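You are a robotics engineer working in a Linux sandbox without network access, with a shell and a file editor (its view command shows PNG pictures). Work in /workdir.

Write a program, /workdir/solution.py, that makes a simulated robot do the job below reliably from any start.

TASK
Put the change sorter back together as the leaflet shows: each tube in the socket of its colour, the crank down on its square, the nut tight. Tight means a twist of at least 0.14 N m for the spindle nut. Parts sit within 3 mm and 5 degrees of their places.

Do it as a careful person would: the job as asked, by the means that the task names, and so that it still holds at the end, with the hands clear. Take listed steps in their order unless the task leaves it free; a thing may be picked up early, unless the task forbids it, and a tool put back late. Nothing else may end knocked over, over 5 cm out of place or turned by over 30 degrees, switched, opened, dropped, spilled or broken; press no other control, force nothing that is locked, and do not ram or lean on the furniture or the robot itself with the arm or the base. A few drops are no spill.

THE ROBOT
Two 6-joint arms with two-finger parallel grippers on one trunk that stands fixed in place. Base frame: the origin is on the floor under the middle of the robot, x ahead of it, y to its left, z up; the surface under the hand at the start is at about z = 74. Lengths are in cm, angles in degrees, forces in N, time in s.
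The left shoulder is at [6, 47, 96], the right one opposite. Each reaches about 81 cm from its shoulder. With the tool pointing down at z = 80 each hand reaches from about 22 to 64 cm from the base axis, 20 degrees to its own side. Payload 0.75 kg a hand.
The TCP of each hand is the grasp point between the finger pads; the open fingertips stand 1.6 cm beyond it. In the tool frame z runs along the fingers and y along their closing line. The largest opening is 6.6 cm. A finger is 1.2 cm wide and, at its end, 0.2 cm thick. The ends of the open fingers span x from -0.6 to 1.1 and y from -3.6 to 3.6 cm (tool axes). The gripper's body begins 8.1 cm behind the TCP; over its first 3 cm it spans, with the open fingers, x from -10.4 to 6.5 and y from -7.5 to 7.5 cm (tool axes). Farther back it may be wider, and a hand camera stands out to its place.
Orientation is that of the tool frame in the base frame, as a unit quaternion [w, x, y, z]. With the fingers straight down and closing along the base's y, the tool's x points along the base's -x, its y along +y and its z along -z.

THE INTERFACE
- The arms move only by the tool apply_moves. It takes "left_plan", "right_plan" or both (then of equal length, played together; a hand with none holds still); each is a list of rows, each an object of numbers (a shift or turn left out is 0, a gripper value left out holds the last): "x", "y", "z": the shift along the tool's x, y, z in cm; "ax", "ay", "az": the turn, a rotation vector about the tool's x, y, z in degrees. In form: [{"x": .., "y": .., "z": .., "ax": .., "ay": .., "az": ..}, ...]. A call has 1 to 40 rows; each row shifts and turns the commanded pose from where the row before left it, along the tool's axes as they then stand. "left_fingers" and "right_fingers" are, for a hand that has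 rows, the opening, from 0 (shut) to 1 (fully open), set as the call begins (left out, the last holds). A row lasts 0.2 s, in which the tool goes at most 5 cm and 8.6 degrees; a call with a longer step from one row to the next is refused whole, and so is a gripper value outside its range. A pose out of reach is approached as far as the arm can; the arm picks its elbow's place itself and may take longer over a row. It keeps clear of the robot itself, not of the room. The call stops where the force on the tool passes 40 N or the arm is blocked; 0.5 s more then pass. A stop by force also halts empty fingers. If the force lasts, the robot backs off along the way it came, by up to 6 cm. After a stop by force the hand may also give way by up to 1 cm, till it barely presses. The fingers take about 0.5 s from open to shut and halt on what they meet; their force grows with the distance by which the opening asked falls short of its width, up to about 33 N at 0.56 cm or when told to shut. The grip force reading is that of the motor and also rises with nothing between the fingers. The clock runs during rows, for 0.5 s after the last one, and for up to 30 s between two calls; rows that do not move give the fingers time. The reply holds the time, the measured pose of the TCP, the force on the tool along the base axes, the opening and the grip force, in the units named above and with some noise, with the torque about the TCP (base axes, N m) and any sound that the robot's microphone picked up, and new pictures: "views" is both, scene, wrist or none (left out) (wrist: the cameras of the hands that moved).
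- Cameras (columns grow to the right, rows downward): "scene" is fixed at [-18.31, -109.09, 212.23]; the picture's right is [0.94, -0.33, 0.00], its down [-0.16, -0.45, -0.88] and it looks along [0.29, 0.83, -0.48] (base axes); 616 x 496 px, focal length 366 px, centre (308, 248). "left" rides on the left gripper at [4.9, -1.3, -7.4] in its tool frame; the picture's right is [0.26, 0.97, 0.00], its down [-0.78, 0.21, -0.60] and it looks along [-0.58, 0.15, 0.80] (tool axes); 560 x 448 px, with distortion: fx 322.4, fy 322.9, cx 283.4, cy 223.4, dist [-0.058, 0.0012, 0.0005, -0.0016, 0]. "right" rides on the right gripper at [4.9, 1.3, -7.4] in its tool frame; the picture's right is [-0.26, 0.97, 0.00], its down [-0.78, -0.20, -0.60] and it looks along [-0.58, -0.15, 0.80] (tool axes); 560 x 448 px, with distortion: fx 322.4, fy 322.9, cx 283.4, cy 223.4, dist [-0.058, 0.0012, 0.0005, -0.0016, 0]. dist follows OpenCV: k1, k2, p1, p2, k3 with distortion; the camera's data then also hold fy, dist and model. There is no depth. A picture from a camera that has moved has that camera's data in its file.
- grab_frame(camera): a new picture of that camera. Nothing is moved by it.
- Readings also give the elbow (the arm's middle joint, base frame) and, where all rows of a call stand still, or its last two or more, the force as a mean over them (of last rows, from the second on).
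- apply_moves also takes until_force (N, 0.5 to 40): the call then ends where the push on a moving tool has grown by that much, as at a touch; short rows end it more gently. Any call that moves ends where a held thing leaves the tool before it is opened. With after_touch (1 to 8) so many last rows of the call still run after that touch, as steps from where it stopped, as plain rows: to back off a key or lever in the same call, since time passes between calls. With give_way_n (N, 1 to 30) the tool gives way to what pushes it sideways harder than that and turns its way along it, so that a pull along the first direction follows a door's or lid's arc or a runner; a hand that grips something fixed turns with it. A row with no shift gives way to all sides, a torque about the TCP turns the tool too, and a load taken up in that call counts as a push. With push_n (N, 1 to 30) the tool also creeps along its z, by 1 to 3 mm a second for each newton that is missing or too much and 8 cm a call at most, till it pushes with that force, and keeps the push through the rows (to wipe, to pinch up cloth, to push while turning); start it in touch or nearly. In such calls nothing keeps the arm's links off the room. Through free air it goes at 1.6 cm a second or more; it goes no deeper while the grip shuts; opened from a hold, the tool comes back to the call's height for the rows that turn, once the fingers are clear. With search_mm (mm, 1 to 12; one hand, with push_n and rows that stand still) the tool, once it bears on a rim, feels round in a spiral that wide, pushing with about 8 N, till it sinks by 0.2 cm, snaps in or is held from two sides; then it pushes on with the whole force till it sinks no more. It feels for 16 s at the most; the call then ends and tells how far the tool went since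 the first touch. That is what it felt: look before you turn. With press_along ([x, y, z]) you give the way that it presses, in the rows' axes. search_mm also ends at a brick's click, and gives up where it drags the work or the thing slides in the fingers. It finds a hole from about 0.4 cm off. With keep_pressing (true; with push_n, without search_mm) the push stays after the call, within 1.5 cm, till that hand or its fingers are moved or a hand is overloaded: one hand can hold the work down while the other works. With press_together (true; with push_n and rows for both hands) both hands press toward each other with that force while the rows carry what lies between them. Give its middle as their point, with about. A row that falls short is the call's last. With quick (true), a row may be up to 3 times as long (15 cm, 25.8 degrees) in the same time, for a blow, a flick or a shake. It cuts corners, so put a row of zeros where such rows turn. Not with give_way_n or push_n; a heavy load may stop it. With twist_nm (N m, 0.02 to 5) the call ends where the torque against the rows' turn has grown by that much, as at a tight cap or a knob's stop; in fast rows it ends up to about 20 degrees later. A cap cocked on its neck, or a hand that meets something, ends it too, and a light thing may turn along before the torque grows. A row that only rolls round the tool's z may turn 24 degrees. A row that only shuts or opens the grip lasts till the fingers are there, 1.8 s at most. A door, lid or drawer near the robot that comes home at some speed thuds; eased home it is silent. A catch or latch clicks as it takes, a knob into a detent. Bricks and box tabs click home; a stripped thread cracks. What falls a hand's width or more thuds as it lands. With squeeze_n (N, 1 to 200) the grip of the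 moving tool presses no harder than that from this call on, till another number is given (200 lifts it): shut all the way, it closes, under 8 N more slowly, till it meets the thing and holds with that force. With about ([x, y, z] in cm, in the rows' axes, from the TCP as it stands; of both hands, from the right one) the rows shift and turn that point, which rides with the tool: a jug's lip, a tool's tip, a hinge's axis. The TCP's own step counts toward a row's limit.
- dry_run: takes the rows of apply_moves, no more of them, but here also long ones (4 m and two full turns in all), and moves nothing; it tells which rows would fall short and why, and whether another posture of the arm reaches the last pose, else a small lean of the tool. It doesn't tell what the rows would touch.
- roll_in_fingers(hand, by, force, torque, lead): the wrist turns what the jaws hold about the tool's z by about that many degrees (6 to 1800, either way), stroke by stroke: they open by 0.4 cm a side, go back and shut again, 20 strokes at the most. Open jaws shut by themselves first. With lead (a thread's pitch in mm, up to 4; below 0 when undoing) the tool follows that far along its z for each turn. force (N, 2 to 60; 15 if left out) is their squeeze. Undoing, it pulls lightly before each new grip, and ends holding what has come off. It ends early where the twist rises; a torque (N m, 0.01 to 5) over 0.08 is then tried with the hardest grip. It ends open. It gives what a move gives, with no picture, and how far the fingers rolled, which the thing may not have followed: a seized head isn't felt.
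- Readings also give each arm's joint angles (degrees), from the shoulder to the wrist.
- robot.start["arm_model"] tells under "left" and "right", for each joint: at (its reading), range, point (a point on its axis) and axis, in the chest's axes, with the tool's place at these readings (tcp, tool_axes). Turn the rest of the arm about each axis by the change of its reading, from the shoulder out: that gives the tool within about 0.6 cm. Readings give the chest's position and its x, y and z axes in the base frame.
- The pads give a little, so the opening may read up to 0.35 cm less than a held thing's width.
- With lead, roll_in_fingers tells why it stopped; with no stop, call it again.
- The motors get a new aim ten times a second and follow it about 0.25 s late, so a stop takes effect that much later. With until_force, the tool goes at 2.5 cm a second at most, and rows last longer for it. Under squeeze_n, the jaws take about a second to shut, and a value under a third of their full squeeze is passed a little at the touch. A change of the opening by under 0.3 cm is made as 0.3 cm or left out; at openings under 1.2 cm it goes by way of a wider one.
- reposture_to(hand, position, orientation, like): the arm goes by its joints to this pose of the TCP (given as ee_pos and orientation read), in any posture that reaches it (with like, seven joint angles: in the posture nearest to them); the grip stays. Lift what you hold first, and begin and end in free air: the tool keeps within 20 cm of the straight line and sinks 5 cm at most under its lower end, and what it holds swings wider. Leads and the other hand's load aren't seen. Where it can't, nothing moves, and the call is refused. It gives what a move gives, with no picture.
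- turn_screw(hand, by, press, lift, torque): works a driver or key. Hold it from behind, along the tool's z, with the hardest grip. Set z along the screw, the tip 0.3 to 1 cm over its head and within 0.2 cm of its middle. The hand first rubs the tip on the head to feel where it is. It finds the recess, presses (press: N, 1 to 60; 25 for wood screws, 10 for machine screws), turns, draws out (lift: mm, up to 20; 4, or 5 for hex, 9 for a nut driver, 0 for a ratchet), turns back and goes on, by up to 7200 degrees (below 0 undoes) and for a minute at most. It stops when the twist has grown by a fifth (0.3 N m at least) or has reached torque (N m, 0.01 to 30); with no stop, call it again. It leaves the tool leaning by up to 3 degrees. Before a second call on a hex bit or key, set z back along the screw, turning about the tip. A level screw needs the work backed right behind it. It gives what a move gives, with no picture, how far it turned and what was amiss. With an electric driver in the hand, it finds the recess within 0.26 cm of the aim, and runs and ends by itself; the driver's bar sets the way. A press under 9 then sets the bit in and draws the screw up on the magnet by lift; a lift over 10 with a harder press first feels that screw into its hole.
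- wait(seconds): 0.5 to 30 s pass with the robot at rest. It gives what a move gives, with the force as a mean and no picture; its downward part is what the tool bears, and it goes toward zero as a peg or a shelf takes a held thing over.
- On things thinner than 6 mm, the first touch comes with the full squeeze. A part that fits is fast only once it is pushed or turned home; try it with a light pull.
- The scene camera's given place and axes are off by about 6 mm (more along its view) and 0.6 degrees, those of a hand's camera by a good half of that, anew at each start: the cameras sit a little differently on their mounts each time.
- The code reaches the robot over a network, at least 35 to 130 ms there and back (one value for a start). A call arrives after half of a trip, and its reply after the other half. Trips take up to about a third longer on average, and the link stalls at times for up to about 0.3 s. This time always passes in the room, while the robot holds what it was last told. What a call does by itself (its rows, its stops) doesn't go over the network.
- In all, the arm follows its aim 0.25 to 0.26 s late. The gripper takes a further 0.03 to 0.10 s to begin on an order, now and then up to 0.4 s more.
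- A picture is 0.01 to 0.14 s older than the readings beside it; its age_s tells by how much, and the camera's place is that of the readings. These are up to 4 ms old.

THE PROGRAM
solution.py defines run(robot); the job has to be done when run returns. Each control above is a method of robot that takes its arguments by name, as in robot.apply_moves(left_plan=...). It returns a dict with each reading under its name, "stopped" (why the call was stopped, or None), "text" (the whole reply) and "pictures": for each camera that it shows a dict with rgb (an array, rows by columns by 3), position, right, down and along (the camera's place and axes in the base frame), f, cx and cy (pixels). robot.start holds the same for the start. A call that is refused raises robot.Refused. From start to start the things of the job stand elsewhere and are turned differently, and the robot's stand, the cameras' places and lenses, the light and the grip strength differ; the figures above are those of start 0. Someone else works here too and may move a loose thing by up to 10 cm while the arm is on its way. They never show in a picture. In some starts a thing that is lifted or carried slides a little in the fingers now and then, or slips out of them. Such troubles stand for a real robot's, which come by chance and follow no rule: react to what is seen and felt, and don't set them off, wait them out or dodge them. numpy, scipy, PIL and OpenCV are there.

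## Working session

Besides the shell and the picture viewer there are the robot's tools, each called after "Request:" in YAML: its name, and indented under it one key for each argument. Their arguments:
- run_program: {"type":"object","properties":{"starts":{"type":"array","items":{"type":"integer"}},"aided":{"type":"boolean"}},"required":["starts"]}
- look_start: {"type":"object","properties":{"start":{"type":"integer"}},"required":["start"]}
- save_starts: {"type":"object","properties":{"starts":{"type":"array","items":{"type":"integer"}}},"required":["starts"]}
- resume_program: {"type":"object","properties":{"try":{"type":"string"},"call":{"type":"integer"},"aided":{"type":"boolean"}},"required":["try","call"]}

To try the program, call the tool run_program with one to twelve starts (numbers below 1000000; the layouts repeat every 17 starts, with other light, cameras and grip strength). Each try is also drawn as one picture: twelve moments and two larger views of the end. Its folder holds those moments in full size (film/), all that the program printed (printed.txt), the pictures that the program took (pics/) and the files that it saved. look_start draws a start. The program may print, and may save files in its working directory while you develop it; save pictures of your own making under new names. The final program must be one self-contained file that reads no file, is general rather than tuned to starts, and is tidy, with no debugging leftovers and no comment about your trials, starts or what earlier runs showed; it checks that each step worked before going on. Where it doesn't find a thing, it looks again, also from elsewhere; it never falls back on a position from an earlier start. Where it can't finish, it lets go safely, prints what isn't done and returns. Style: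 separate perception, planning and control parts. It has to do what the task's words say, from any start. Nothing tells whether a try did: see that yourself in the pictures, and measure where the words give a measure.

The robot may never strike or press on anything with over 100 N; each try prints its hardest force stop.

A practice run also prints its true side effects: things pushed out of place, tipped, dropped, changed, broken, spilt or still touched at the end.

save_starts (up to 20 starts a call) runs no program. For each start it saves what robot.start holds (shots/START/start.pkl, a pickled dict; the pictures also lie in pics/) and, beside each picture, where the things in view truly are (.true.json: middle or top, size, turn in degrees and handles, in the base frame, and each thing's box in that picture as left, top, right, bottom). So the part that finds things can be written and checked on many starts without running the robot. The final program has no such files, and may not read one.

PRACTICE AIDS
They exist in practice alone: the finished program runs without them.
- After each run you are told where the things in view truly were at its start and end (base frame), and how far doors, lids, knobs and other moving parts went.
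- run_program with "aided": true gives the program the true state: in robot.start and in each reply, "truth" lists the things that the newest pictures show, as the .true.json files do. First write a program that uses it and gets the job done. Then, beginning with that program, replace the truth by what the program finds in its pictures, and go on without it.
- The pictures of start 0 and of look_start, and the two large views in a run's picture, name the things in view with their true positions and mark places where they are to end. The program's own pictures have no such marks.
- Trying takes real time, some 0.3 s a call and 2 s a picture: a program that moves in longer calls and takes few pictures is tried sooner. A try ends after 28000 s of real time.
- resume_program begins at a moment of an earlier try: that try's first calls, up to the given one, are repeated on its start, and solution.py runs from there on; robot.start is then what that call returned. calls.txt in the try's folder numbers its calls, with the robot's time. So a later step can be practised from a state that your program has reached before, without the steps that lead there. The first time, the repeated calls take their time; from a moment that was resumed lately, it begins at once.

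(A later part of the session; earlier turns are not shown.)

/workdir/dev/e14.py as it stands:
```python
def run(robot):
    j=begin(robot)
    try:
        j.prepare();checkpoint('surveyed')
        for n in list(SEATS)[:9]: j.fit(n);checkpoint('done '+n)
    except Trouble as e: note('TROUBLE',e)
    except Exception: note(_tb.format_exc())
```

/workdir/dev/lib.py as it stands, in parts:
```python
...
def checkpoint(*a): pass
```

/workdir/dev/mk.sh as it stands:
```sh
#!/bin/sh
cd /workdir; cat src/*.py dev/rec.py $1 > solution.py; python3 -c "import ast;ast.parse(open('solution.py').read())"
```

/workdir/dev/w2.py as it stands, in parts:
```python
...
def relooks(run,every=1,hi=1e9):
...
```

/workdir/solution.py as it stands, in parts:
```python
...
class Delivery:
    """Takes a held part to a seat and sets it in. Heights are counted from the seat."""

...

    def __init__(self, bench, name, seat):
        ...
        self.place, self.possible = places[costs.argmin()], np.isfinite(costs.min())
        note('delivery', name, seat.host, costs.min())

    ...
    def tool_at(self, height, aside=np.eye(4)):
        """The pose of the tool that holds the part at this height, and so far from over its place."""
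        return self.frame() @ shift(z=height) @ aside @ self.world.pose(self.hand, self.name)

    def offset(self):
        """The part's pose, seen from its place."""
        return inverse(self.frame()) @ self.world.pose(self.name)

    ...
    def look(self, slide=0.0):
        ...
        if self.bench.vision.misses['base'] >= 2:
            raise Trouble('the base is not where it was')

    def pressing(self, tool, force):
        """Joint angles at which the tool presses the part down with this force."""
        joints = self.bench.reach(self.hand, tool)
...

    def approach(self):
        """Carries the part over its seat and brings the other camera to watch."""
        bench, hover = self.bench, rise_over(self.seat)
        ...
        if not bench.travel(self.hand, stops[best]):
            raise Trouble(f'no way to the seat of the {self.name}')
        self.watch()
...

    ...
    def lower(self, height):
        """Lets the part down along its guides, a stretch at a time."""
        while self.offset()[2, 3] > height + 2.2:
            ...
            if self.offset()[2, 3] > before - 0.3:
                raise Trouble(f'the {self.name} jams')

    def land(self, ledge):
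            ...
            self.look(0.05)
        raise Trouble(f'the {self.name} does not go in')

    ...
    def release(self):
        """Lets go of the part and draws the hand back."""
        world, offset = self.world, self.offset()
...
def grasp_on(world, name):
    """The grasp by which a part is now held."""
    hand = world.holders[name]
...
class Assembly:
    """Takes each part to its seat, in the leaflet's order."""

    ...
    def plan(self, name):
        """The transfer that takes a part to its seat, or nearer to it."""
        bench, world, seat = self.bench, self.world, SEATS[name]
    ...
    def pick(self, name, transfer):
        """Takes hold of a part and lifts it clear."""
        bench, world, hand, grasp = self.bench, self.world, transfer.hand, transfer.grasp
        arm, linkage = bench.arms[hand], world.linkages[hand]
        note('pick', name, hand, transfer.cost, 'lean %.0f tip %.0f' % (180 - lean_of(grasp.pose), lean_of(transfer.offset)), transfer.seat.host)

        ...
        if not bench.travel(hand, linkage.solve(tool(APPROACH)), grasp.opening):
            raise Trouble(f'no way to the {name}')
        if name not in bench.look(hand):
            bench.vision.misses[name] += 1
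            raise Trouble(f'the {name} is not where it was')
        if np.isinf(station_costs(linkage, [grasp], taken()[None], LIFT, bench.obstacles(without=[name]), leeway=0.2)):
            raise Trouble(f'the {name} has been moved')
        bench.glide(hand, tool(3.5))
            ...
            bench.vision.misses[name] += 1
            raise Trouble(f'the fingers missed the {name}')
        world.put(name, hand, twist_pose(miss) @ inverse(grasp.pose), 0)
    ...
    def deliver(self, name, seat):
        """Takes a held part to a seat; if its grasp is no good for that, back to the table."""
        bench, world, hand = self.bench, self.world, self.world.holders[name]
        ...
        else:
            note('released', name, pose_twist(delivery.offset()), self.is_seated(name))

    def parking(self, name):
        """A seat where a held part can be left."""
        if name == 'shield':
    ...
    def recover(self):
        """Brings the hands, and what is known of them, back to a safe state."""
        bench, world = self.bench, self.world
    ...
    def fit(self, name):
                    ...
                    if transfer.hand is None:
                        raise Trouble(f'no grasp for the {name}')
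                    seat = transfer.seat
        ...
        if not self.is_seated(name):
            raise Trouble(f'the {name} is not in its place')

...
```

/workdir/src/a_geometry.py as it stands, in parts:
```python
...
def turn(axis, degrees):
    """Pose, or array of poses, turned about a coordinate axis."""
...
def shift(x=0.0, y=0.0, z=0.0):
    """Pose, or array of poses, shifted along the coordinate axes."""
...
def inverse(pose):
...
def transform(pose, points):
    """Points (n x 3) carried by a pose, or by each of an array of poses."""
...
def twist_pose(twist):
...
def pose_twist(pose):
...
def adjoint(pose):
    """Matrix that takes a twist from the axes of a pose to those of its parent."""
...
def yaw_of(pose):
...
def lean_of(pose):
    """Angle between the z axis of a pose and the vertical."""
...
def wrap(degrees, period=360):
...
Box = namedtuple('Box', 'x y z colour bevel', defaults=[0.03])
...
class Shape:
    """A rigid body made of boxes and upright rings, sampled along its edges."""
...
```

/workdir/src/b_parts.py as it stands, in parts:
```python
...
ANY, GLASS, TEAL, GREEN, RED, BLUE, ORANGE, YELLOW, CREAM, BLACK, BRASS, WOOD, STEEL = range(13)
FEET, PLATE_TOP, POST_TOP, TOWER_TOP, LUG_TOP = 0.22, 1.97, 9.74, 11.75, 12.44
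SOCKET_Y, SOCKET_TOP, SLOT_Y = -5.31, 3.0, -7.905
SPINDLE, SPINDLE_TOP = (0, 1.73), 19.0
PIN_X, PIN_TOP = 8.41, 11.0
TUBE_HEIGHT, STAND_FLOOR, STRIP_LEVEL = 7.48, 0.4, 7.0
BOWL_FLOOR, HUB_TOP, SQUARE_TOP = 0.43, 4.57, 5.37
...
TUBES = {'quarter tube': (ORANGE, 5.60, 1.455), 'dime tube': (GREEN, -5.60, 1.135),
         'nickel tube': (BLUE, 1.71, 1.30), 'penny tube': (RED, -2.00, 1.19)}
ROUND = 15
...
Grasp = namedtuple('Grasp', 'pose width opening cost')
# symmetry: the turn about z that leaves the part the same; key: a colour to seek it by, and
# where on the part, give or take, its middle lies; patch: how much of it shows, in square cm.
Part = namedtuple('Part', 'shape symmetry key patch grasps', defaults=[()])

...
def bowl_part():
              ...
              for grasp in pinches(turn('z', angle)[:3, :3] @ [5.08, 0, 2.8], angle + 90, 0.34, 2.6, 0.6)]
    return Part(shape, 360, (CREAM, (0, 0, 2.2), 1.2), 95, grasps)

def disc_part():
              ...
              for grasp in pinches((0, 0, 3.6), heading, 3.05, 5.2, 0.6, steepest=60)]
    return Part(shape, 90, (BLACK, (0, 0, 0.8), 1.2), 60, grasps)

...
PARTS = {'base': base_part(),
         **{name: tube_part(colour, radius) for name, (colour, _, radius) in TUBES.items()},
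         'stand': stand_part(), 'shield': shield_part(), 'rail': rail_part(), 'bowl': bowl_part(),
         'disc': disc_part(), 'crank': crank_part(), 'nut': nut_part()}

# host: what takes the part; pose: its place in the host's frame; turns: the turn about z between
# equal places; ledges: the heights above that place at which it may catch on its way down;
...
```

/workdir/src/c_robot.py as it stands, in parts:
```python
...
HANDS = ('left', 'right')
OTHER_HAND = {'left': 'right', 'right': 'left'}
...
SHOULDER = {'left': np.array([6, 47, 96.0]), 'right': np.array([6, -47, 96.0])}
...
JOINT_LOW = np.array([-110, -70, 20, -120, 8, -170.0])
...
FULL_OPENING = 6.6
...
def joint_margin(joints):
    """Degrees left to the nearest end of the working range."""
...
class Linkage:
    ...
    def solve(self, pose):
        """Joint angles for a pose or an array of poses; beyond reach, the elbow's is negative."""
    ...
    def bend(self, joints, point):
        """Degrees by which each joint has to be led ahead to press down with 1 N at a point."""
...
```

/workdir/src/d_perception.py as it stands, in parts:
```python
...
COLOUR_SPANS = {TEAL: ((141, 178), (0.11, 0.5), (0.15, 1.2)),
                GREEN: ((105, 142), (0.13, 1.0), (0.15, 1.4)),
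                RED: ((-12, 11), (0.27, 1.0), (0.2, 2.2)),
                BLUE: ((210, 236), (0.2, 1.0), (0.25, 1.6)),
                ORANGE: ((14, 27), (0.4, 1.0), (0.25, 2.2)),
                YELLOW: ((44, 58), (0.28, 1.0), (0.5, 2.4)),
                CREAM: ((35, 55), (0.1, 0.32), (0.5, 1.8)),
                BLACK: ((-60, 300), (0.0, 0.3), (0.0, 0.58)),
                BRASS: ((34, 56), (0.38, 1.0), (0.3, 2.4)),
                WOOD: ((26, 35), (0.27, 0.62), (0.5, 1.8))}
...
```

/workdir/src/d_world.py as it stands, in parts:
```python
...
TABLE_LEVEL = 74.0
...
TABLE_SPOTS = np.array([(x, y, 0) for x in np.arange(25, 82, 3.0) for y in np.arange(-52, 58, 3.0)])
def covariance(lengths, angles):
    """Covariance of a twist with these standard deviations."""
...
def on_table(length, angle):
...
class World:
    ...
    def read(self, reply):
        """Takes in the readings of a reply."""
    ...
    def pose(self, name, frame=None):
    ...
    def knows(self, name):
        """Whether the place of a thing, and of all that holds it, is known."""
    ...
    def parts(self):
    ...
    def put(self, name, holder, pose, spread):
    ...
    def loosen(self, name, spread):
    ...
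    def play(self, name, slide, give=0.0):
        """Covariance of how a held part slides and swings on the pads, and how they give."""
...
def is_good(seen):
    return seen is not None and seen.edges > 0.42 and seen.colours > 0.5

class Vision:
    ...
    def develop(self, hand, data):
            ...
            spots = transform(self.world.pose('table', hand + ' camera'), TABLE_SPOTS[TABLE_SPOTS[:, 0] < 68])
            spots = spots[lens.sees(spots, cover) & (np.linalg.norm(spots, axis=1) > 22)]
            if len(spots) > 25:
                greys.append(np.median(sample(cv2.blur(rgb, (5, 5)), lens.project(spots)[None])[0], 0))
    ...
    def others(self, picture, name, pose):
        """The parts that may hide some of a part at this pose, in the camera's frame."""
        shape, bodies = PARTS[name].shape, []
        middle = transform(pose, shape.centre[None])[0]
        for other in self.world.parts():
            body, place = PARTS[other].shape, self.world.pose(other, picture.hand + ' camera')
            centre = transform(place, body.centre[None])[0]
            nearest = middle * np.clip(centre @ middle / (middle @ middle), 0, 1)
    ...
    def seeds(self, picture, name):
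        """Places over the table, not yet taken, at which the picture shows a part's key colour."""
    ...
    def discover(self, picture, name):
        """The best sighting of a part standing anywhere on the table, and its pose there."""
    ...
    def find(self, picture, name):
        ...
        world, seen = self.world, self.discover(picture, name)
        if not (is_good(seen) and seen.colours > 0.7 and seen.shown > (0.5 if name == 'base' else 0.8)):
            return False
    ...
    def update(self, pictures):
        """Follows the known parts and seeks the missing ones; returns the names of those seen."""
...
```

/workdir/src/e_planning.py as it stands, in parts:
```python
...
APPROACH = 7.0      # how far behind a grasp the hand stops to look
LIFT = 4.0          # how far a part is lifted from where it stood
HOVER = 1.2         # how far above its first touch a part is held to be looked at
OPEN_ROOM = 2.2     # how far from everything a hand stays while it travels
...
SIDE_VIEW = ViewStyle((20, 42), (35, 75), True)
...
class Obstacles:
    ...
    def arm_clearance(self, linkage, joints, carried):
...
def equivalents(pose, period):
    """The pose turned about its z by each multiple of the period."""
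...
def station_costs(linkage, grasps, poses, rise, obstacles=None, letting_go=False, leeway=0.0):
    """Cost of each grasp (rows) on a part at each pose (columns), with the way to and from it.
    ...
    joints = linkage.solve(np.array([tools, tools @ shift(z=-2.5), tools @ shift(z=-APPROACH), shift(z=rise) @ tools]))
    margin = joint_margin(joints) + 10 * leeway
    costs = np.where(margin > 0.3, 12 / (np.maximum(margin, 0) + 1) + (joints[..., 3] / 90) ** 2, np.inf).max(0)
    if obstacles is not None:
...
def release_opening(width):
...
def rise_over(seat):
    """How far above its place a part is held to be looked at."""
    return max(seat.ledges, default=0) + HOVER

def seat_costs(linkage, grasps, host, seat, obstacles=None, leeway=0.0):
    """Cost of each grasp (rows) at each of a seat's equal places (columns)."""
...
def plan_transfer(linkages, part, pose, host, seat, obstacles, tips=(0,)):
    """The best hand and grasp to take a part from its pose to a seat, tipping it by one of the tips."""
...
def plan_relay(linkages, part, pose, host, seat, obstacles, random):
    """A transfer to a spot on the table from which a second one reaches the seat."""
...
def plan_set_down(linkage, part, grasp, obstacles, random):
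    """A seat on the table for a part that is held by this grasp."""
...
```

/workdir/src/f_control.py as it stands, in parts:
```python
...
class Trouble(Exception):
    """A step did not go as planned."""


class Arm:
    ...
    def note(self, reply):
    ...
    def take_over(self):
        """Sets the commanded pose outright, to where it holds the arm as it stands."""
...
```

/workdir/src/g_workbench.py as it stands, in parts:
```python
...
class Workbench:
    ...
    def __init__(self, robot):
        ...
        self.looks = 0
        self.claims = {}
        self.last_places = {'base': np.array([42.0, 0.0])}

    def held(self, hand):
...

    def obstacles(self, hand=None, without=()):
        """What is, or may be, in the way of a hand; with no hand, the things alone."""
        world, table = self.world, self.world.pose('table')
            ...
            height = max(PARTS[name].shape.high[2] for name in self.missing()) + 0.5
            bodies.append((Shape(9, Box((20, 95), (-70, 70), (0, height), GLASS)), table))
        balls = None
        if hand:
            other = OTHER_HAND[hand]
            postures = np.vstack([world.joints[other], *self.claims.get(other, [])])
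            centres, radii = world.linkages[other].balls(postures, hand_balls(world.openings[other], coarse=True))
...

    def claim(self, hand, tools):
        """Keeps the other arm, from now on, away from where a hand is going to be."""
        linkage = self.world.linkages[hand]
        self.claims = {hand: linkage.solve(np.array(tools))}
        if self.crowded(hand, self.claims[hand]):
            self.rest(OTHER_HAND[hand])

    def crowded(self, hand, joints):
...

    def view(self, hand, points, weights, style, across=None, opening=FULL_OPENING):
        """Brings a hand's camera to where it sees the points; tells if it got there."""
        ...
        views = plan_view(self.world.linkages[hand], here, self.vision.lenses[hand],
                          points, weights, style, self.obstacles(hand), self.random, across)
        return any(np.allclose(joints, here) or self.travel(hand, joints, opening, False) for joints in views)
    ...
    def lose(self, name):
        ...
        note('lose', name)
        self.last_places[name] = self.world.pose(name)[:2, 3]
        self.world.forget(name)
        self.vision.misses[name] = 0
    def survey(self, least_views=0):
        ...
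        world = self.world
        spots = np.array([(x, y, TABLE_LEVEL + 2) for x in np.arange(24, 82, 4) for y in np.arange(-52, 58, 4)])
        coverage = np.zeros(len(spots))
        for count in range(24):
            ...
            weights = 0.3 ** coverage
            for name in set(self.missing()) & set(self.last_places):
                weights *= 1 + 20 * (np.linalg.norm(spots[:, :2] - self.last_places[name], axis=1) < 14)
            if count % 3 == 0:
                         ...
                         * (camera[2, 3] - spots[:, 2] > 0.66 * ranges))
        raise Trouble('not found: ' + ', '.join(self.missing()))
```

```bash
cd /workdir && python3 - <<'EOF'
def sub(p,*pairs):
    s=open(p).read()
    for a,b in pairs:
        assert s.count(a)==1,(p,a,s.count(a))
        s=s.replace(a,b)
    open(p,'w').write(s)
sub('src/d_perception.py',
 ("GREEN: ((105, 142), (0.13, 1.0), (0.15, 1.4))","GREEN: ((100, 145), (0.13, 1.0), (0.12, 1.4))"),
 ("RED: ((-12, 11), (0.27, 1.0), (0.2, 2.2))","RED: ((-12, 12), (0.25, 1.0), (0.15, 2.2))"),
 ("BLUE: ((210, 236), (0.2, 1.0), (0.25, 1.6))","BLUE: ((206, 258), (0.2, 1.0), (0.1, 1.6))"),
 ("ORANGE: ((14, 27), (0.4, 1.0), (0.25, 2.2))","ORANGE: ((14, 28), (0.38, 1.0), (0.18, 2.2))"),
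 ("YELLOW: ((44, 58), (0.28, 1.0), (0.5, 2.4))","YELLOW: ((43, 58), (0.28, 1.0), (0.45, 2.4))"),
 ("CREAM: ((35, 55), (0.1, 0.32), (0.5, 1.8))","CREAM: ((32, 60), (0.09, 0.32), (0.45, 1.9))"),
 ("BRASS: ((34, 56), (0.38, 1.0), (0.3, 2.4))","BRASS: ((34, 60), (0.34, 1.0), (0.3, 2.4))"))
sub('src/d_world.py',
 ("np.linalg.norm(spots, axis=1) > 22)]\n            if len(spots) > 25:","np.linalg.norm(spots, axis=1) > 25)]\n            if len(spots) > 35:"),
 ("    return seen is not None and seen.edges > 0.42 and seen.colours > 0.5","    return seen is not None and seen.edges > 0.42 and seen.colours > np.interp(seen.edges, [0.6, 0.75], [0.5, 0.25])"),
 ("""        shape, bodies = PARTS[name].shape, []
        middle = transform(pose, shape.centre[None])[0]
        for other in self.world.parts():
            body, place = PARTS[other].shape, self.world.pose(other, picture.hand + ' camera')
""","""        world, shape, bodies = self.world, PARTS[name].shape, []
        middle = transform(pose, shape.centre[None])[0]
        places = {other: world.pose(other, picture.hand + ' camera') for other in world.parts()}
        places.update({other: pose @ world.poses[other] for other in world.poses if world.holders[other] == name})
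        for other, place in places.items():
            body = PARTS[other].shape
"""),
 ("(0.5 if name == 'base' else 0.8)","(0.4 if name == 'base' else 0.8)"))
s=open('src/b_parts.py').read()
s=s[:s.index('# host: what takes the part')]+'''# Where a part may catch on its way down. height: above its place; corners: where on its underside;
# tilt: how far its near side is dipped to find the way in; swing: how far it is turned to and fro.
Ledge = namedtuple('Ledge', 'height corners tilt swing', defaults=[[(0, 0)], 0, 0])
# host: what takes the part; pose: its place in the host's frame; turns: the turn about z between
# equal places; slide: the last stretch, which it may go by itself.
Seat = namedtuple('Seat', 'host pose turns ledges slide', defaults=[(), 0])
DISC_LEVEL = TOWER_TOP + BOWL_FLOOR
NUT_LEVEL = DISC_LEVEL + SQUARE_TOP
SQUARE, SHIELD_ENDS = list(product((-1, 1), repeat=2)), [(-8.2, 0), (8.2, 0)]
STAND_SEAT = Seat('stand', shift(z=STAND_FLOOR), 180, [Ledge(1.75, SHIELD_ENDS, 5)])
# In the leaflet's order.
SEATS = {
    **{name: Seat('base', shift(x, SOCKET_Y, PLATE_TOP), ROUND, [Ledge(SOCKET_TOP - PLATE_TOP, SQUARE, 6)])
       for name, (_, x, _) in TUBES.items()},
    'shield': Seat('base', shift(0, SLOT_Y, PLATE_TOP), 180, [Ledge(POST_TOP - PLATE_TOP, SHIELD_ENDS, 5)], 1.0),
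    'rail': Seat('base', shift(0, SOCKET_Y - 0.81, POST_TOP), 360,
                 [Ledge(PIN_TOP - POST_TOP, [(-PIN_X, 0.83), (PIN_X, 0.83)])]),
    'bowl': Seat('base', shift(*SPINDLE, TOWER_TOP), 360,
                 [Ledge(SPINDLE_TOP - TOWER_TOP), Ledge(LUG_TOP - TOWER_TOP, [(0, 6)], swing=2)]),
    'disc': Seat('base', shift(*SPINDLE, DISC_LEVEL), ROUND, [Ledge(SPINDLE_TOP - DISC_LEVEL)]),
    'crank': Seat('disc', shift(z=HUB_TOP), 90, [Ledge(SQUARE_TOP - HUB_TOP, SQUARE, -5)]),
    'nut': Seat('base', shift(*SPINDLE, NUT_LEVEL), ROUND, [Ledge(SPINDLE_TOP - NUT_LEVEL)]),
}
'''
open('src/b_parts.py','w').write(s)
sub('src/e_planning.py',
 ("""    margin = joint_margin(joints) + 10 * leeway
""","""    margin = np.minimum(joint_margin(joints) + 10 * leeway, (joints[..., 2] - JOINT_LOW[2] + 10 * leeway) / 3)
"""),
 ("max(seat.ledges, default=0) + HOVER","max([ledge.height for ledge in seat.ledges], default=0) + HOVER"))
sub('src/f_control.py',('''    """A step did not go as planned."""
''','''    """A step did not go as planned, and may be tried again."""


class Defeat(Exception):
    """The job cannot be finished."""
'''))
sub('src/g_workbench.py',
 ("""        self.claims = {}
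        self.last_places = {'base': np.array([42.0, 0.0])}
""","""        self.last_poses = {'base': shift(45, 0, TABLE_LEVEL)}
"""),
 ('''    def obstacles(self, hand=None, without=()):
        """What is, or may be, in the way of a hand; with no hand, the things alone."""''',
  '''    def obstacles(self, hand=None, without=(), ahead=()):
        """What may be in the way of a hand, with the postures ahead of the other; with no hand, the things alone."""'''),
 ("""            bodies.append((Shape(9, Box((20, 95), (-70, 70), (0, height), GLASS)), table))
""","""            bodies.append((Shape(9, Box((20, 95), (-70, 70), (0, height), GLASS)), table))
            bodies += [(PARTS[name].shape, self.last_poses[name]) for name in self.missing() if name in self.last_poses]
"""),
 ("*self.claims.get(other, [])]","*ahead]"),
 ('''    def claim(self, hand, tools):
        """Keeps the other arm, from now on, away from where a hand is going to be."""
        linkage = self.world.linkages[hand]
        self.claims = {hand: linkage.solve(np.array(tools))}
        if self.crowded(hand, self.claims[hand]):
            self.rest(OTHER_HAND[hand])
''','''    def make_way(self, hand, postures):
        """Sends the other arm to rest if it is near any of these postures."""
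        if self.crowded(hand, postures):
            self.rest(OTHER_HAND[hand])
'''),
 ("across=None, opening=FULL_OPENING):","across=None, opening=FULL_OPENING, ahead=()):"),
 ("style, self.obstacles(hand), self.random, across)","style, self.obstacles(hand, ahead=ahead), self.random, across)"),
 ("""        self.last_places[name] = self.world.pose(name)[:2, 3]
""","""        self.last_poses.update({each: self.world.pose(each) for each in self.world.parts()})
"""),
 ("""        spots = np.array([(x, y, TABLE_LEVEL + 2) for x in np.arange(24, 82, 4) for y in np.arange(-52, 58, 4)])
""","""        spots = TABLE_SPOTS + [0, 0, TABLE_LEVEL + 2]
"""),
 ("""set(self.last_places):
                weights *= 1 + 20 * (np.linalg.norm(spots[:, :2] - self.last_places[name], axis=1) < 14)""",
  """set(self.last_poses):
                weights *= 1 + 12 * (np.linalg.norm(spots[:, :2] - self.last_poses[name][:2, 3], axis=1) < 14)"""),
 ("""                self.claims = {}
""",""),
 ("raise Trouble('not found: '","raise Defeat('not found: '"))
EOF
cat > src/h_delivery.py <<'EOF'


# =============================================================================
# Control: setting a part into its seat
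# =============================================================================

def grasp_on(world, name):
    """The grasp by which a part is now held."""
    hand = world.holders[name]
    return Grasp(world.pose(hand, name), world.openings[hand], FULL_OPENING, 0)


class Delivery:
    """Takes a held part to a seat and sets it in. Heights are counted from the seat."""

    # The way onto a ledge: the share of the lead, the height over it, the share of the tilt, the press in N.
    LANDING = [(1, 0.2, 1, 0), (1, 0, 1, 0), (0.3, -0.05, 1, 0.4), (-0.3, -0.1, 1, 0.7),
               (-1.2, -0.15, 1, 0.9), (-0.6, -0.2, 0.5, 0.9), (0, -0.3, 0, 0.8)]
    LEAD = 0.17
    TRIES = 8

    def __init__(self, bench, name, seat):
        self.bench, self.world, self.name, self.seat = bench, bench.world, name, seat
        self.hand = self.world.holders[name]
        self.arm, self.linkage = bench.arms[self.hand], self.world.linkages[self.hand]
        self.cameras = (self.hand,) if seat.host == 'table' else HANDS
        costs = seat_costs(self.linkage, [grasp_on(self.world, name)], self.world.pose(seat.host), seat,
                           bench.obstacles(without=[name]), leeway=0.3)[0]
        self.place, self.possible = equivalents(seat.pose, seat.turns)[costs.argmin()], np.isfinite(costs.min())
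        note('delivery', name, seat.host, costs.min())

    def frame(self):
        return self.world.pose(self.seat.host) @ self.place

    def tool_at(self, height, aside=np.eye(4)):
        """The pose of the tool that holds the part at this height, and so far from over its place."""
        return self.frame() @ shift(z=height) @ aside @ self.world.pose(self.hand, self.name)

    def offset(self):
        """The part's pose, seen from its place."""
        return inverse(self.frame()) @ self.world.pose(self.name)

    def height(self):
        return self.offset()[2, 3]

    def is_past(self, ledge):
        corners = transform(self.offset(), np.pad(ledge.corners, [(0, 0), (0, 1)]))
        return corners[:, 2].max() < ledge.height - 0.25

    def ahead(self):
        """Postures that the arm is going to take."""
        low = self.tool_at(self.seat.slide)
        return self.linkage.solve(np.array([self.tool_at(rise_over(self.seat)), low, low @ shift(z=-APPROACH)]))

    def look(self, slide):
        """Looks at the part, which may have slid that far in the fingers and nudged the base."""
        self.world.loosen(self.name, self.world.play(self.name, slide, slide / 4))
        self.world.loosen('base', on_table(slide / 3, slide))
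        self.bench.look(*self.cameras)
        if self.bench.vision.misses['base'] >= 2:
            raise Trouble('the base is not where it was')

    def pressing(self, tool, force):
        """Joint angles at which the tool presses the part down with this force."""
        joints = self.bench.reach(self.hand, tool)
        return joints + force * self.linkage.bend(joints, self.world.pose(self.name)[:3, 3])

    def approach(self):
        """Carries the part over its seat and brings the other camera to watch."""
        bench, hover = self.bench, rise_over(self.seat)
        stops = self.linkage.solve(np.array([self.tool_at(hover + rise) for rise in np.arange(HOVER, 11)]))
        room = bench.obstacles(without=[self.name]).arm_clearance(self.linkage, stops, bench.carried(self.hand))
        bench.make_way(self.hand, self.ahead())
        best = (np.minimum(room, OPEN_ROOM + 0.3) - 9 * (joint_margin(stops) < 0)).argmax()
        if not bench.travel(self.hand, stops[best]):
            raise Trouble(f'no way to the seat of the {self.name}')
        self.watch()
        self.look(0.1)
        bench.glide(self.hand, self.tool_at(hover))
        self.look(0.03)

    def watch(self):
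        """Brings the other camera to where it sees the seat and the part, most of all its outer ends."""
        if self.seat.host == 'table':
            return
        own, base = PARTS[self.name].shape.samples, self.bench.points_on('base', 90)
        radii = np.linalg.norm(own[:, :2], axis=1)
        own = own[self.bench.random.choice(len(own), 50, p=radii ** 8 / (radii ** 8).sum())]
        own = transform(self.frame() @ shift(z=self.seat.ledges[-1].height + 0.5), own)
        nearness = 1 / (3 + np.linalg.norm(base - self.frame()[:3, 3], axis=1)) ** 2
        weights = np.r_[np.full(len(own), 1 / len(own)), nearness / nearness.sum()]
        self.bench.view(OTHER_HAND[self.hand], np.vstack([own, base]), weights, SIDE_VIEW,
                        self.world.pose(self.hand + ' camera')[:3, 3], ahead=self.ahead())

    def lower(self, height):
        """Lets the part down along its guides, a stretch at a time."""
        while self.height() > height + 2.4:
            before = self.height()
            self.bench.glide(self.hand, self.tool_at(max(before - 2.4, height + 1.0)), 0.5, learn=False)
            self.look(0.08)
            note('lower', self.name, pose_twist(self.offset()))
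            if self.height() > before - 0.3:
                raise Trouble(f'the {self.name} jams')

    def land(self, ledge):
        """Feels the part past a ledge: its low edge goes in first and is drawn against its side."""
        bench, turns = self.bench, self.seat.turns
        ways = turn('z', np.arange(turns / 2, 360, turns))[:, :3, 0]
        outward = ways[(ways @ inverse(self.frame())[:3] @ np.r_[SHOULDER[self.hand], 1]).argmin()] * (ledge.tilt != 0)
        for attempt in range(self.TRIES):
            stray = twist_pose(bench.random.normal(size=6) * min(attempt, 4) * [0.035, 0.035, 0, 0, 0, 0.006])

            def tool(lead, rise, tilt):
                turning = tilt * ledge.tilt * np.cross(outward, [0, 0, 1]) + [0, 0, lead * ledge.swing * (-1) ** attempt]
                aside = twist_pose(np.r_[lead * self.LEAD * outward, np.radians(turning)])
                return self.tool_at(ledge.height + rise, stray @ aside)

            bench.settle(self.hand, tool(1, 0.5, 1), 0.15, self.world.pose(self.name, self.hand)[:3, 3], 2)
            note('aimed', self.name, pose_twist(self.offset()))
            self.arm.follow([self.pressing(tool(*row[:3]), row[3]) for row in self.LANDING], learn=False)
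            self.look(0.08)
            note('landed', self.name, attempt, pose_twist(self.offset()), self.height() - ledge.height, self.is_past(ledge))
            if self.is_past(ledge):
                return
            self.rise_to(ledge.height + 0.8)
            self.look(0.05)
        raise Trouble(f'the {self.name} does not go in')

    def insert(self):
        """Takes the part past each ledge and down to its seat."""
        for ledge in self.seat.ledges:
            if not self.is_past(ledge):
                self.lower(ledge.height)
                self.land(ledge)
        self.lower(self.seat.slide)
        home = self.tool_at(min(self.seat.slide, self.height()))
        self.arm.follow([*self.bench.line_to(self.hand, home, 0.5), self.pressing(home, 0.6)], learn=False)
        note('home', self.name, pose_twist(self.offset()))

    def release(self):
        """Lets go of the part and draws the hand back."""
        world = self.world
        self.place = self.place @ turn('z', yaw_of(self.offset()))
        self.arm.set_fingers(release_opening(self.arm.opening) + 0.2)
        self.expect(max(self.height(), 0))
        self.bench.glide(self.hand, world.pose(self.hand) @ shift(z=-APPROACH), 1.0)

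    def expect(self, drop=0.0):
        """Takes it that the part has gone into its place from this height."""
        spread = covariance((0.05, 0.05, 0.12 + drop / 3), (0.8, 0.8, 2))
        self.world.put(self.name, self.seat.host, self.place, on_table(0.3, 3) if self.seat.host == 'table' else spread)
        self.bench.vision.misses[self.name] = 0

    def rise_to(self, height):
        rise = max(height - self.height(), 0.5)
        self.bench.glide(self.hand, shift(z=rise) @ self.world.pose(self.hand), 0.6, learn=False)
EOF
cat > src/j_assembly.py <<'EOF'


# =============================================================================
# Control: the steps of the job
# =============================================================================

class Assembly:
    """Takes each part to its seat, in the leaflet's order."""

    ATTEMPTS = 9
    SHIELD_TIPS = np.arange(-42, 43, 6)

    def __init__(self, bench):
        self.bench, self.world = bench, bench.world

    def prepare(self):
        for arm in self.bench.arms.values():
            arm.take_over()
        self.bench.look(*HANDS)
        self.bench.survey(least_views=6)

    def is_seated(self, name, seat):
        """Whether a part is, as last seen, down on a seat all round."""
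        if not self.world.knows(name) or self.world.holders[name] != seat.host:
            return False
        part, offset = PARTS[name], inverse(seat.pose) @ self.world.pose(name, seat.host)
        level = part.key[1][2]
        points = [(0, 0, level), *product(*zip(part.shape.low[:2], part.shape.high[:2]), [level])]
        moves = transform(offset, np.array(points)) - points
        return (np.abs(moves[:, 2]).max() < 0.4 and np.linalg.norm(moves[0]) < 0.5
                and abs(wrap(yaw_of(offset), seat.turns)) < 10)

    def plan(self, name):
        """The transfer that takes a part to its seat, or nearer to it."""
        bench, world, seat = self.bench, self.world, SEATS[name]
        task = (world.linkages.values(), PARTS[name], world.pose(name), world.pose(seat.host), seat,
                bench.obstacles(without=[name]))
        if name == 'shield':
            return plan_transfer(*task, self.SHIELD_TIPS)
        direct = plan_transfer(*task)
        if direct.cost < 9:
            return direct
        relay = plan_relay(*task, bench.random)
        return relay if relay.cost + 3 < direct.cost else direct

    def pick(self, name, transfer):
        """Takes hold of a part and lifts it clear."""
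        bench, world, hand, grasp = self.bench, self.world, transfer.hand, transfer.grasp
        arm, linkage = bench.arms[hand], world.linkages[hand]
        note('pick', name, hand, transfer.cost, 'lean %.0f tip %.0f' % (180 - lean_of(grasp.pose), lean_of(transfer.offset)), transfer.seat.host)

        def taken():
            return world.pose(name) @ transfer.offset

        def tool(back):
            return taken() @ grasp.pose @ shift(z=-back)

        postures = linkage.solve(np.array([tool(APPROACH), tool(0)]))
        bench.make_way(hand, postures)
        if not bench.travel(hand, postures[0], grasp.opening):
            raise Trouble(f'no way to the {name}')
        if name not in bench.look(hand):
            bench.vision.misses[name] += 1
            raise Trouble(f'the {name} is not where it was')
        if np.isinf(station_costs(linkage, [grasp], taken()[None], LIFT, bench.obstacles(without=[name]), leeway=0.2)):
            raise Trouble(f'the {name} has been moved')
        bench.glide(hand, tool(3.5))
        bench.look(hand)
        if bench.vision.misses[name]:
            raise Trouble(f'the {name} is not where it was')
        bench.settle(hand, tool(0), 0.15)
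        miss = pose_twist(inverse(world.pose(hand)) @ tool(0)) * [1, 0, 1, 0, 1, 0]
        if lean_of(transfer.offset) > 1:
            bench.glide(hand, shift(*(world.pose(name) - taken())[:2, 3]) @ tool(0), 0.5, learn=False)
        arm.set_fingers(0)
        note('grip', name, arm.opening, grasp.width, miss)
        if not (self.grips(hand, name) and arm.opening < grasp.width + 0.35):
            bench.vision.misses[name] += 1
            raise Trouble(f'the fingers missed the {name}')
        world.put(name, hand, twist_pose(miss) @ inverse(grasp.pose), 0)
        world.loosen(name, world.play(name, 0.15, 0.04) + PARTS[name].twist * swivel(grasp.pose))
        bench.glide(hand, shift(*LIFT * world.pose(name)[:3, 2]) @ world.pose(hand), 1.0)
        bench.look(hand)

    def deliver(self, name, seat):
        """Takes a held part to a seat; if its grasp is no good for that, back to the table."""
        delivery = Delivery(self.bench, name, seat)
        if not delivery.possible:
            delivery = Delivery(self.bench, name, self.parking(name))
        delivery.approach()
        checkpoint('hover ' + name)
        try:
            delivery.insert()
        except Trouble as trouble:
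            note('trouble in seat', trouble)
            if self.grips(delivery.hand, name):
                delivery.rise_to(rise_over(delivery.seat))
                raise
        delivery.release()
        self.confirm(delivery)

    def confirm(self, delivery):
        """Looks, if need be from several sides, whether a part has gone into its place."""
        bench, name = self.bench, delivery.name
        seen = name in bench.look(*delivery.cameras)
        for hand in (delivery.hand, OTHER_HAND[delivery.hand], delivery.hand):
            note('released', name, seen, pose_twist(delivery.offset()), self.is_seated(name, delivery.seat))
            if seen and (delivery.seat.host == 'table' or self.is_seated(name, delivery.seat)):
                return
            delivery.expect(0.5)
            seen = bench.inspect(hand, name)
        if not seen:
            bench.lose(name)

    def parking(self, name):
        """A seat where a held part can be left."""
        if name == 'shield':
            return STAND_SEAT
        return plan_set_down(self.world.linkages[self.world.holders[name]], PARTS[name], grasp_on(self.world, name),
                             self.bench.obstacles(without=[name]), self.bench.random)

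    def grips(self, hand, name):
        return self.bench.arms[hand].opening > max(PARTS[name].grasps[0].width - 0.6, 0.08)

    def recover(self):
        """Brings the hands, and what is known of them, back to a safe state."""
        bench, world = self.bench, self.world
        for hand, arm in bench.arms.items():
            arm.hold()
            for name in bench.held(hand):
                if not self.grips(hand, name):
                    bench.lose(name)
            room = bench.obstacles().arm_clearance(world.linkages[hand], arm.joints, bench.carried(hand))
            if room < 1.5 and not bench.held(hand):
                arm.set_fingers(min(arm.opening + 1.0, FULL_OPENING))
                bench.glide(hand, world.pose(hand) @ shift(z=-APPROACH), 1.0)

    def fit(self, name):
        bench, world, seat = self.bench, self.world, SEATS[name]
        for attempt in range(self.ATTEMPTS):
            try:
                bench.survey()
                if self.is_seated(name, SEATS[name]):
                    return
                if world.holders[name] not in HANDS:
                    transfer = self.plan(name)
                    if transfer.hand is None:
                        raise Defeat(f'no grasp for the {name}')
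                    seat = transfer.seat
                    self.pick(name, transfer)
                self.deliver(name, seat)
            except Trouble as trouble:
                note('trouble', trouble)
                self.recover()
        if not self.is_seated(name, SEATS[name]):
            raise Defeat(f'the {name} is not in its place')
EOF
python3 - <<'EOF'
def sub(p,*pairs):
    s=open(p).read()
    for a,b in pairs:
        assert s.count(a)==1,(p,a,s.count(a))
        s=s.replace(a,b)
    open(p,'w').write(s)
sub('/workdir/src/j_assembly.py',("""        world.loosen(name, world.play(name, 0.15, 0.04) + PARTS[name].twist * swivel(grasp.pose))
""","""        pivot = adjoint(shift(*grasp.pose[:3, 3]))
        world.loosen(name, world.play(name, 0.15, 0.04) + pivot @ covariance(0, (0, 0, PARTS[name].swivel)) @ pivot.T)
"""))
sub('/workdir/src/b_parts.py',("""patch: how much of it shows, in square cm.
Part = namedtuple('Part', 'shape symmetry key patch grasps', defaults=[()])""","""patch: how much of it shows, in square cm;
# swivel: how far it may turn about z as the fingers shut on it.
Part = namedtuple('Part', 'shape symmetry key patch grasps swivel', defaults=[(), 0])"""),
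("(CREAM, (0, 0, 2.2), 1.2), 95, grasps)","(CREAM, (0, 0, 2.2), 1.2), 95, grasps, 3)"),
("(BLACK, (0, 0, 0.8), 1.2), 60, grasps)","(BLACK, (0, 0, 0.8), 1.2), 60, grasps, 3)"))
EOF
cat > dev/sub.py <<'EOF'
def sub(p,*pairs):
    p='/workdir/src/'+p if '/' not in p else p
    s=open(p).read()
    for a,b in pairs:
        assert s.count(a)==1,(p,a,s.count(a))
        s=s.replace(a,b)
    open(p,'w').write(s)
EOF
sed -i 's/except Trouble as e/except (Trouble,Defeat) as e/' dev/e14.py
cd dev; cat > g2.py <<'EOF'
from w2 import *
import itertools
for L,j,pics in relooks('024_start42',1,680):
    if L['n']<566: continue
    v=j.bench.vision
    for p in pics:
        t=time.time();s=v.discover(p,'base');print(L['n'],p.hand,len(v.seeds(p,'base')),s and ('%.2f %.2f %.2f'%(s.shown,s.edges,s.colours),(j.world.pose(p.hand+' camera')@s.pose)[:3,3],yaw_of(j.world.pose(p.hand+' camera')@s.pose)),'%.1f'%(time.time()-t))
EOF
python3 g2.py
```

```text
566 right 1 ('0.59 0.36 0.20', array([53.36, -7.71, 73.82]), np.float64(-125.35400678111098)) 0.3
569 left 1 ('0.22 0.45 0.53', array([53.3 , -7.65, 73.83]), np.float64(-125.53209030759943)) 0.2
571 left 1 ('0.39 0.39 0.63', array([53.29, -7.74, 73.85]), np.float64(-125.54634375502309)) 0.2
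573 left 1 ('0.22 0.46 0.91', array([53.93, -7.77, 73.66]), np.float64(-35.50779315473208)) 0.2
576 right 1 ('0.48 0.49 0.60', array([53.32, -7.7 , 73.9 ]), np.float64(-125.6186695084691)) 0.3
578 right 1 ('0.30 0.56 0.83', array([53.32, -7.7 , 73.84]), np.float64(-125.55077755711598)) 0.3
580 right 1 ('0.42 0.43 0.37', array([53.32, -7.62, 73.9 ]), np.float64(-125.53639612590615)) 0.3
583 left 1 ('0.23 0.46 0.46', array([53.34, -7.74, 73.78]), np.float64(-125.53368376274628)) 0.2
585 left 0 None 0.0
587 left 0 None 0.0
590 right 1 ('0.32 0.54 0.68', array([53.22, -7.75, 73.81]), np.float64(-124.91017153689863)) 0.2
592 right 1 ('0.45 0.46 0.50', array([53.29, -7.72, 73.94]), np.float64(-125.48242105037794)) 0.3
594 right 1 ('0.26 0.70 0.51', array([53.32, -7.73, 73.81]), np.float64(-125.25587096616893)) 0.2
597 left 0 None 0.0
599 left 0 None 0.0
601 left 0 None 0.0
604 right 1 ('0.54 0.52 0.61', array([53.3 , -7.7 , 73.78]), np.float64(-125.17523050060215)) 0.3
606 right 1 ('0.35 0.51 0.59', array([53.32, -7.75, 73.89]), np.float64(-125.62313771547718)) 0.3
608 right 1 ('0.30 0.64 0.55', array([53.34, -7.73, 73.88]), np.float64(-125.48528843863129)) 0.3
611 left 1 ('0.15 0.62 0.88', array([54.02, -7.83, 73.72]), np.float64(-35.61247004420969)) 0.2
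613 left 0 None 0.0
615 left 0 None 0.0
620 right 1 ('0.53 0.44 0.27', array([53.35, -7.55, 73.86]), np.float64(-125.21149131850137)) 0.3
622 right 1 ('0.44 0.39 0.37', array([53.28, -7.64, 73.82]), np.float64(-125.36081001287535)) 0.3
624 right 1 ('0.51 0.43 0.39', array([53.24, -7.66, 73.9 ]), np.float64(-125.31883536071655)) 0.3
627 left 1 ('0.47 0.52 0.70', array([53.31, -7.66, 73.88]), np.float64(-125.37815157235893)) 0.2
629 left 1 ('0.41 0.42 0.44', array([53.32, -7.69, 73.89]), np.float64(-125.35090336272253)) 0.2
631 left 0 None 0.0
634 right 1 ('0.36 0.70 0.65', array([53.34, -7.79, 73.91]), np.float64(-125.60257432957185)) 0.3
636 right 1 ('0.45 0.53 0.39', array([53.36, -7.71, 73.81]), np.float64(-125.74268396634224)) 0.3
638 right 1 ('0.54 0.48 0.40', array([53.31, -7.7 , 73.8 ]), np.float64(-125.82988970240625)) 0.3
641 left 0 None 0.0
643 left 0 None 0.0
645 left 0 None 0.0
648 right 1 ('0.29 0.58 0.70', array([53.33, -7.67, 73.79]), np.float64(-125.55819334014375)) 0.3
650 right 1 ('0.55 0.49 0.60', array([53.31, -7.69, 73.83]), np.float64(-125.53223728083992)) 0.3
652 right 0 None 0.0
655 left 0 None 0.0
657 left 0 None 0.0
659 left 0 None 0.0
662 right 1 ('0.54 0.54 0.55', array([53.31, -7.76, 73.91]), np.float64(-125.67783475611546)) 0.3
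664 right 1 ('0.32 0.59 0.65', array([53.28, -7.66, 73.83]), np.float64(-125.20292728095778)) 0.3
666 right 1 ('0.25 0.53 0.59', array([53.39, -7.75, 73.85]), np.float64(-125.63015452067168)) 0.2
669 left 1 ('0.21 0.48 0.86', array([54.28, -8.07, 73.6 ]), np.float64(-34.96994532416296)) 0.2
671 left 1 ('0.17 0.61 0.96', array([53.32, -7.62, 73.98]), np.float64(54.62694218562089)) 0.2
673 left 0 None 0.0
678 right 1 ('0.51 0.39 0.27', array([53.24, -7.67, 73.87]), np.float64(-124.80219814792575)) 0.3
```

```bash
cd /workdir && python3 - <<'EOF'
import sys;sys.path.insert(0,'dev')
from sub import sub
sub('d_world.py',("""        if not (is_good(seen) and seen.colours > 0.7 and seen.shown > (0.4 if name == 'base' else 0.8)):
""","""        if not is_good(seen) or (seen.shown < 0.4 if name == 'base' else seen.shown < 0.8 or seen.colours < 0.7):
"""))
EOF
dev/mk.sh dev/e14.py; cd dev; python3 t_plan.py 3 8 10 7 | cut -c1-250
```

```text
 3 | qua r 20 2.6 | dim l 10 1.1 | nic l 30 3.4 | pen l 10 3.7 | shi l 10 1.9 | rai l 10 1.2 | bow r 45 4.3 | dis r 50 4.6 | cra l 20 4.6 | nut Rr(29,8)5.7 l 25 5.7 16s
 8 | qua l 45 6.5 | dim l 40 7.2 | nic l-35 3.3 | pen l 30 5.0 | shi T24 l 45 15.8| rai r 20 2.0 | bow r 35 2.9 | dis r 35 3.1 | cra r 35 4.6 | nut r 35 6.5  4s
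10 | qua l 35 5.6 | dim l 10 1.2 | nic l-35 3.2 | pen r 25 4.6 | shi l 20 2.2 | rai l 20 1.8 | bow r 30 2.6 | dis r 35 2.9 | cra r 30 4.3 | nut r 30 6.3  8s
 7 | qua l 10 5.0 | dim l 10 1.0 | nic l-35 3.1 | pen l 10 3.7 | shi l 20 2.0 | rai l 10 1.1 | bow r 25 2.4 | dis r 30 2.6 | cra r 30 4.1 | nut l 20 5.8  8s
```

Request:
run_program:
  starts: [37,41,42,44]

```text
start 37: the program ran to its end; ended at 606 s after 284 calls; force stops 0; side effects: none; picture: runs/025_start37/film.png
truly, at the start (base frame, cm): change sorter base middle [52.5, 6.2, 83.5], turned -96.0 degrees; dime tube middle [39.3, 18.9, 77.7], turned 33.0 degrees; penny tube middle [34.3, 28.5, 77.7], turned 148.0 degrees; nickel tube middle [29.4, 38.4, 77.7], turned -18.0 degrees; quarter tube middle [32.7, 4.0, 77.7], turned -27.0 degrees; front shield middle [58.9, 29.8, 78.2], turned -99.0 degrees; coin rail middle [47.0, 34.2, 74.8], turned 89.0 degrees; hopper bowl middle [49.1, -18.2, 75.9], turned -143.0 degrees; pocket disc middle [55.4, -35.3, 76.7], turned 17.0 degrees; hand crank middle [30.8, 16.1, 75.6], turned 111.0 degrees; spindle nut middle [35.9, -22.6, 74.7], turned -17.0 degrees; leaflet middle [76.1, -11.4, 87.3], turned -94.0 degrees
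truly, at the end (base frame, cm): change sorter base middle [52.5, 6.2, 83.5], turned -96.0 degrees; dime tube middle [47.8, 12.3, 79.7], turned -30.0 degrees; penny tube middle [47.4, 8.7, 79.7], turned 68.0 degrees; nickel tube middle [47.0, 5.0, 79.7], turned -142.0 degrees; quarter tube middle [46.6, 1.1, 79.7], turned 1.0 degrees; front shield middle [44.6, 6.9, 79.8], turned -96.0 degrees; coin rail middle [46.3, 6.8, 84.6], turned -96.0 degrees; hopper bowl middle [53.8, 6.1, 87.7], turned -96.0 degrees; pocket disc middle [54.1, 6.0, 89.0], turned -20.0 degrees; hand crank middle [55.0, 5.7, 92.5], turned -20.0 degrees; spindle nut middle [35.9, -22.6, 74.7], turned -17.0 degrees; leaflet middle [76.1, -11.4, 87.3], turned -94.0 degrees; shield stand middle [58.8, 29.8, 75.1], turned -100.0 degrees

start 41: the program ran to its end; ended at 509 s after 233 calls; force stops 0; side effects: none; picture: runs/025_start41/film.png
truly, at the start (base frame, cm): change sorter base middle [46.0, 2.3, 83.5], turned -86.0 degrees; dime tube middle [29.9, 31.3, 77.7], turned 167.0 degrees; penny tube middle [51.0, 29.9, 77.7], turned -18.0 degrees; nickel tube middle [32.1, 21.6, 77.7], turned -146.0 degrees; quarter tube middle [50.6, 43.5, 77.7], turned -39.0 degrees; front shield middle [62.1, 26.9, 78.2], turned -64.0 degrees; coin rail middle [42.3, 25.4, 74.8], turned -94.0 degrees; hopper bowl middle [41.8, -20.8, 75.9], turned 121.0 degrees; pocket disc middle [59.7, -34.0, 76.7], turned 85.0 degrees; hand crank middle [36.6, -37.0, 75.6], turned -76.0 degrees; spindle nut middle [28.9, -6.1, 74.7], turned 80.0 degrees; shield stand middle [62.3, 27.0, 75.1], turned -64.0 degrees
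truly, at the end (base frame, cm): change sorter base middle [46.0, 2.3, 83.5], turned -86.0 degrees; dime tube middle [40.3, 7.6, 79.7], turned -22.0 degrees; penny tube middle [40.6, 4.0, 79.7], turned -76.0 degrees; nickel tube middle [40.7, 0.3, 79.7], turned 118.0 degrees; front shield middle [38.1, 1.8, 79.8], turned -86.0 degrees; coin rail middle [39.8, 1.9, 84.6], turned -86.0 degrees; hopper bowl middle [47.3, 2.4, 87.7], turned -87.0 degrees; pocket disc middle [47.7, 2.4, 89.0], turned 154.0 degrees; hand crank middle [48.0, 3.2, 92.5], turned 64.0 degrees; spindle nut middle [28.9, -6.1, 74.7], turned 80.0 degrees; shield stand middle [62.4, 27.0, 75.1], turned -64.0 degrees; leaflet middle [83.6, -15.2, 87.3], turned -77.0 degrees

start 42: the program ran to its end; ended at 614 s after 304 calls; force stops 0; side effects: none; picture: runs/025_start42/film.png
truly, at the start (base frame, cm): change sorter base middle [56.6, -4.2, 83.5], turned -112.0 degrees; dime tube middle [42.5, 19.1, 77.7], turned -168.0 degrees; penny tube middle [50.3, 36.9, 77.7], turned 16.0 degrees; nickel tube middle [33.1, 23.4, 77.7], turned 123.0 degrees; quarter tube middle [61.1, 25.5, 77.7], turned -97.0 degrees; front shield middle [68.1, 18.1, 78.2], turned -95.0 degrees; coin rail middle [36.6, 1.6, 74.8], turned -72.0 degrees; hopper bowl middle [58.9, -37.9, 75.9], turned 150.0 degrees; pocket disc middle [37.9, -35.8, 76.7], turned -169.0 degrees; hand crank middle [34.7, -17.3, 75.6], turned 97.0 degrees; spindle nut middle [40.3, -25.9, 74.7], turned -167.0 degrees; shield stand middle [68.3, 18.1, 75.1], turned -95.0 degrees
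truly, at the end (base frame, cm): change sorter base middle [56.5, -4.2, 83.5], turned -112.0 degrees; dime tube middle [53.7, 3.0, 79.7], turned -42.0 degrees; penny tube middle [52.4, -0.3, 79.7], turned 83.0 degrees; nickel tube middle [51.0, -3.7, 79.7], turned -151.0 degrees; quarter tube middle [49.5, -7.3, 79.7], turned -107.0 degrees; front shield middle [49.2, -1.3, 79.8], turned -112.0 degrees; coin rail middle [50.8, -1.9, 84.6], turned -112.0 degrees; hopper bowl middle [57.7, -4.6, 87.7], turned -112.0 degrees; pocket disc middle [58.2, -4.8, 89.0], turned -52.0 degrees; hand crank middle [57.5, -5.2, 92.5], turned -142.0 degrees; shield stand middle [68.1, 18.4, 75.1], turned -91.0 degrees; leaflet middle [86.0, -25.7, 87.3], turned -90.0 degrees

start 44: the program ran to its end; ended at 694 s after 306 calls; force stops 0; side effects: none; picture: runs/025_start44/film.png
truly, at the start (base frame, cm): change sorter base middle [50.5, -0.3, 83.5], turned -86.0 degrees; dime tube middle [35.7, 6.1, 77.7], turned 157.0 degrees; penny tube middle [40.9, -16.3, 77.7], turned 82.0 degrees; nickel tube middle [37.0, 10.9, 77.7], turned 72.0 degrees; quarter tube middle [35.5, 22.6, 77.7], turned 106.0 degrees; front shield middle [54.2, 21.3, 78.2], turned -84.0 degrees; coin rail middle [44.7, 22.3, 74.8], turned 84.0 degrees; hopper bowl middle [53.1, -21.0, 75.9], turned -76.0 degrees; pocket disc middle [56.4, -36.2, 76.7], turned -63.0 degrees; hand crank middle [39.8, -37.4, 75.6], turned 79.0 degrees; spindle nut middle [33.4, -12.3, 74.7], turned -180.0 degrees; shield stand middle [54.4, 21.4, 75.1], turned -84.0 degrees
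truly, at the end (base frame, cm): change sorter base middle [50.5, -0.3, 83.5], turned -86.0 degrees; dime tube middle [44.9, 5.0, 79.7], turned 130.0 degrees; penny tube middle [45.1, 1.3, 79.7], turned 85.0 degrees; nickel tube middle [45.3, -2.3, 79.7], turned -1.0 degrees; quarter tube middle [45.5, -6.2, 79.7], turned -10.0 degrees; front shield middle [42.6, -0.8, 79.8], turned -86.0 degrees; coin rail middle [44.3, -0.6, 84.6], turned -87.0 degrees; hopper bowl middle [51.7, -0.2, 87.7], turned -87.0 degrees; pocket disc middle [52.2, -0.2, 89.0], turned 33.0 degrees; hand crank middle [51.5, -0.7, 92.5], turned -147.0 degrees; spindle nut middle [33.4, -12.3, 74.7], turned -180.0 degrees; shield stand middle [54.2, 21.4, 75.1], turned -84.0 degrees; leaflet middle [76.1, -20.3, 87.3], turned -85.0 degrees
```

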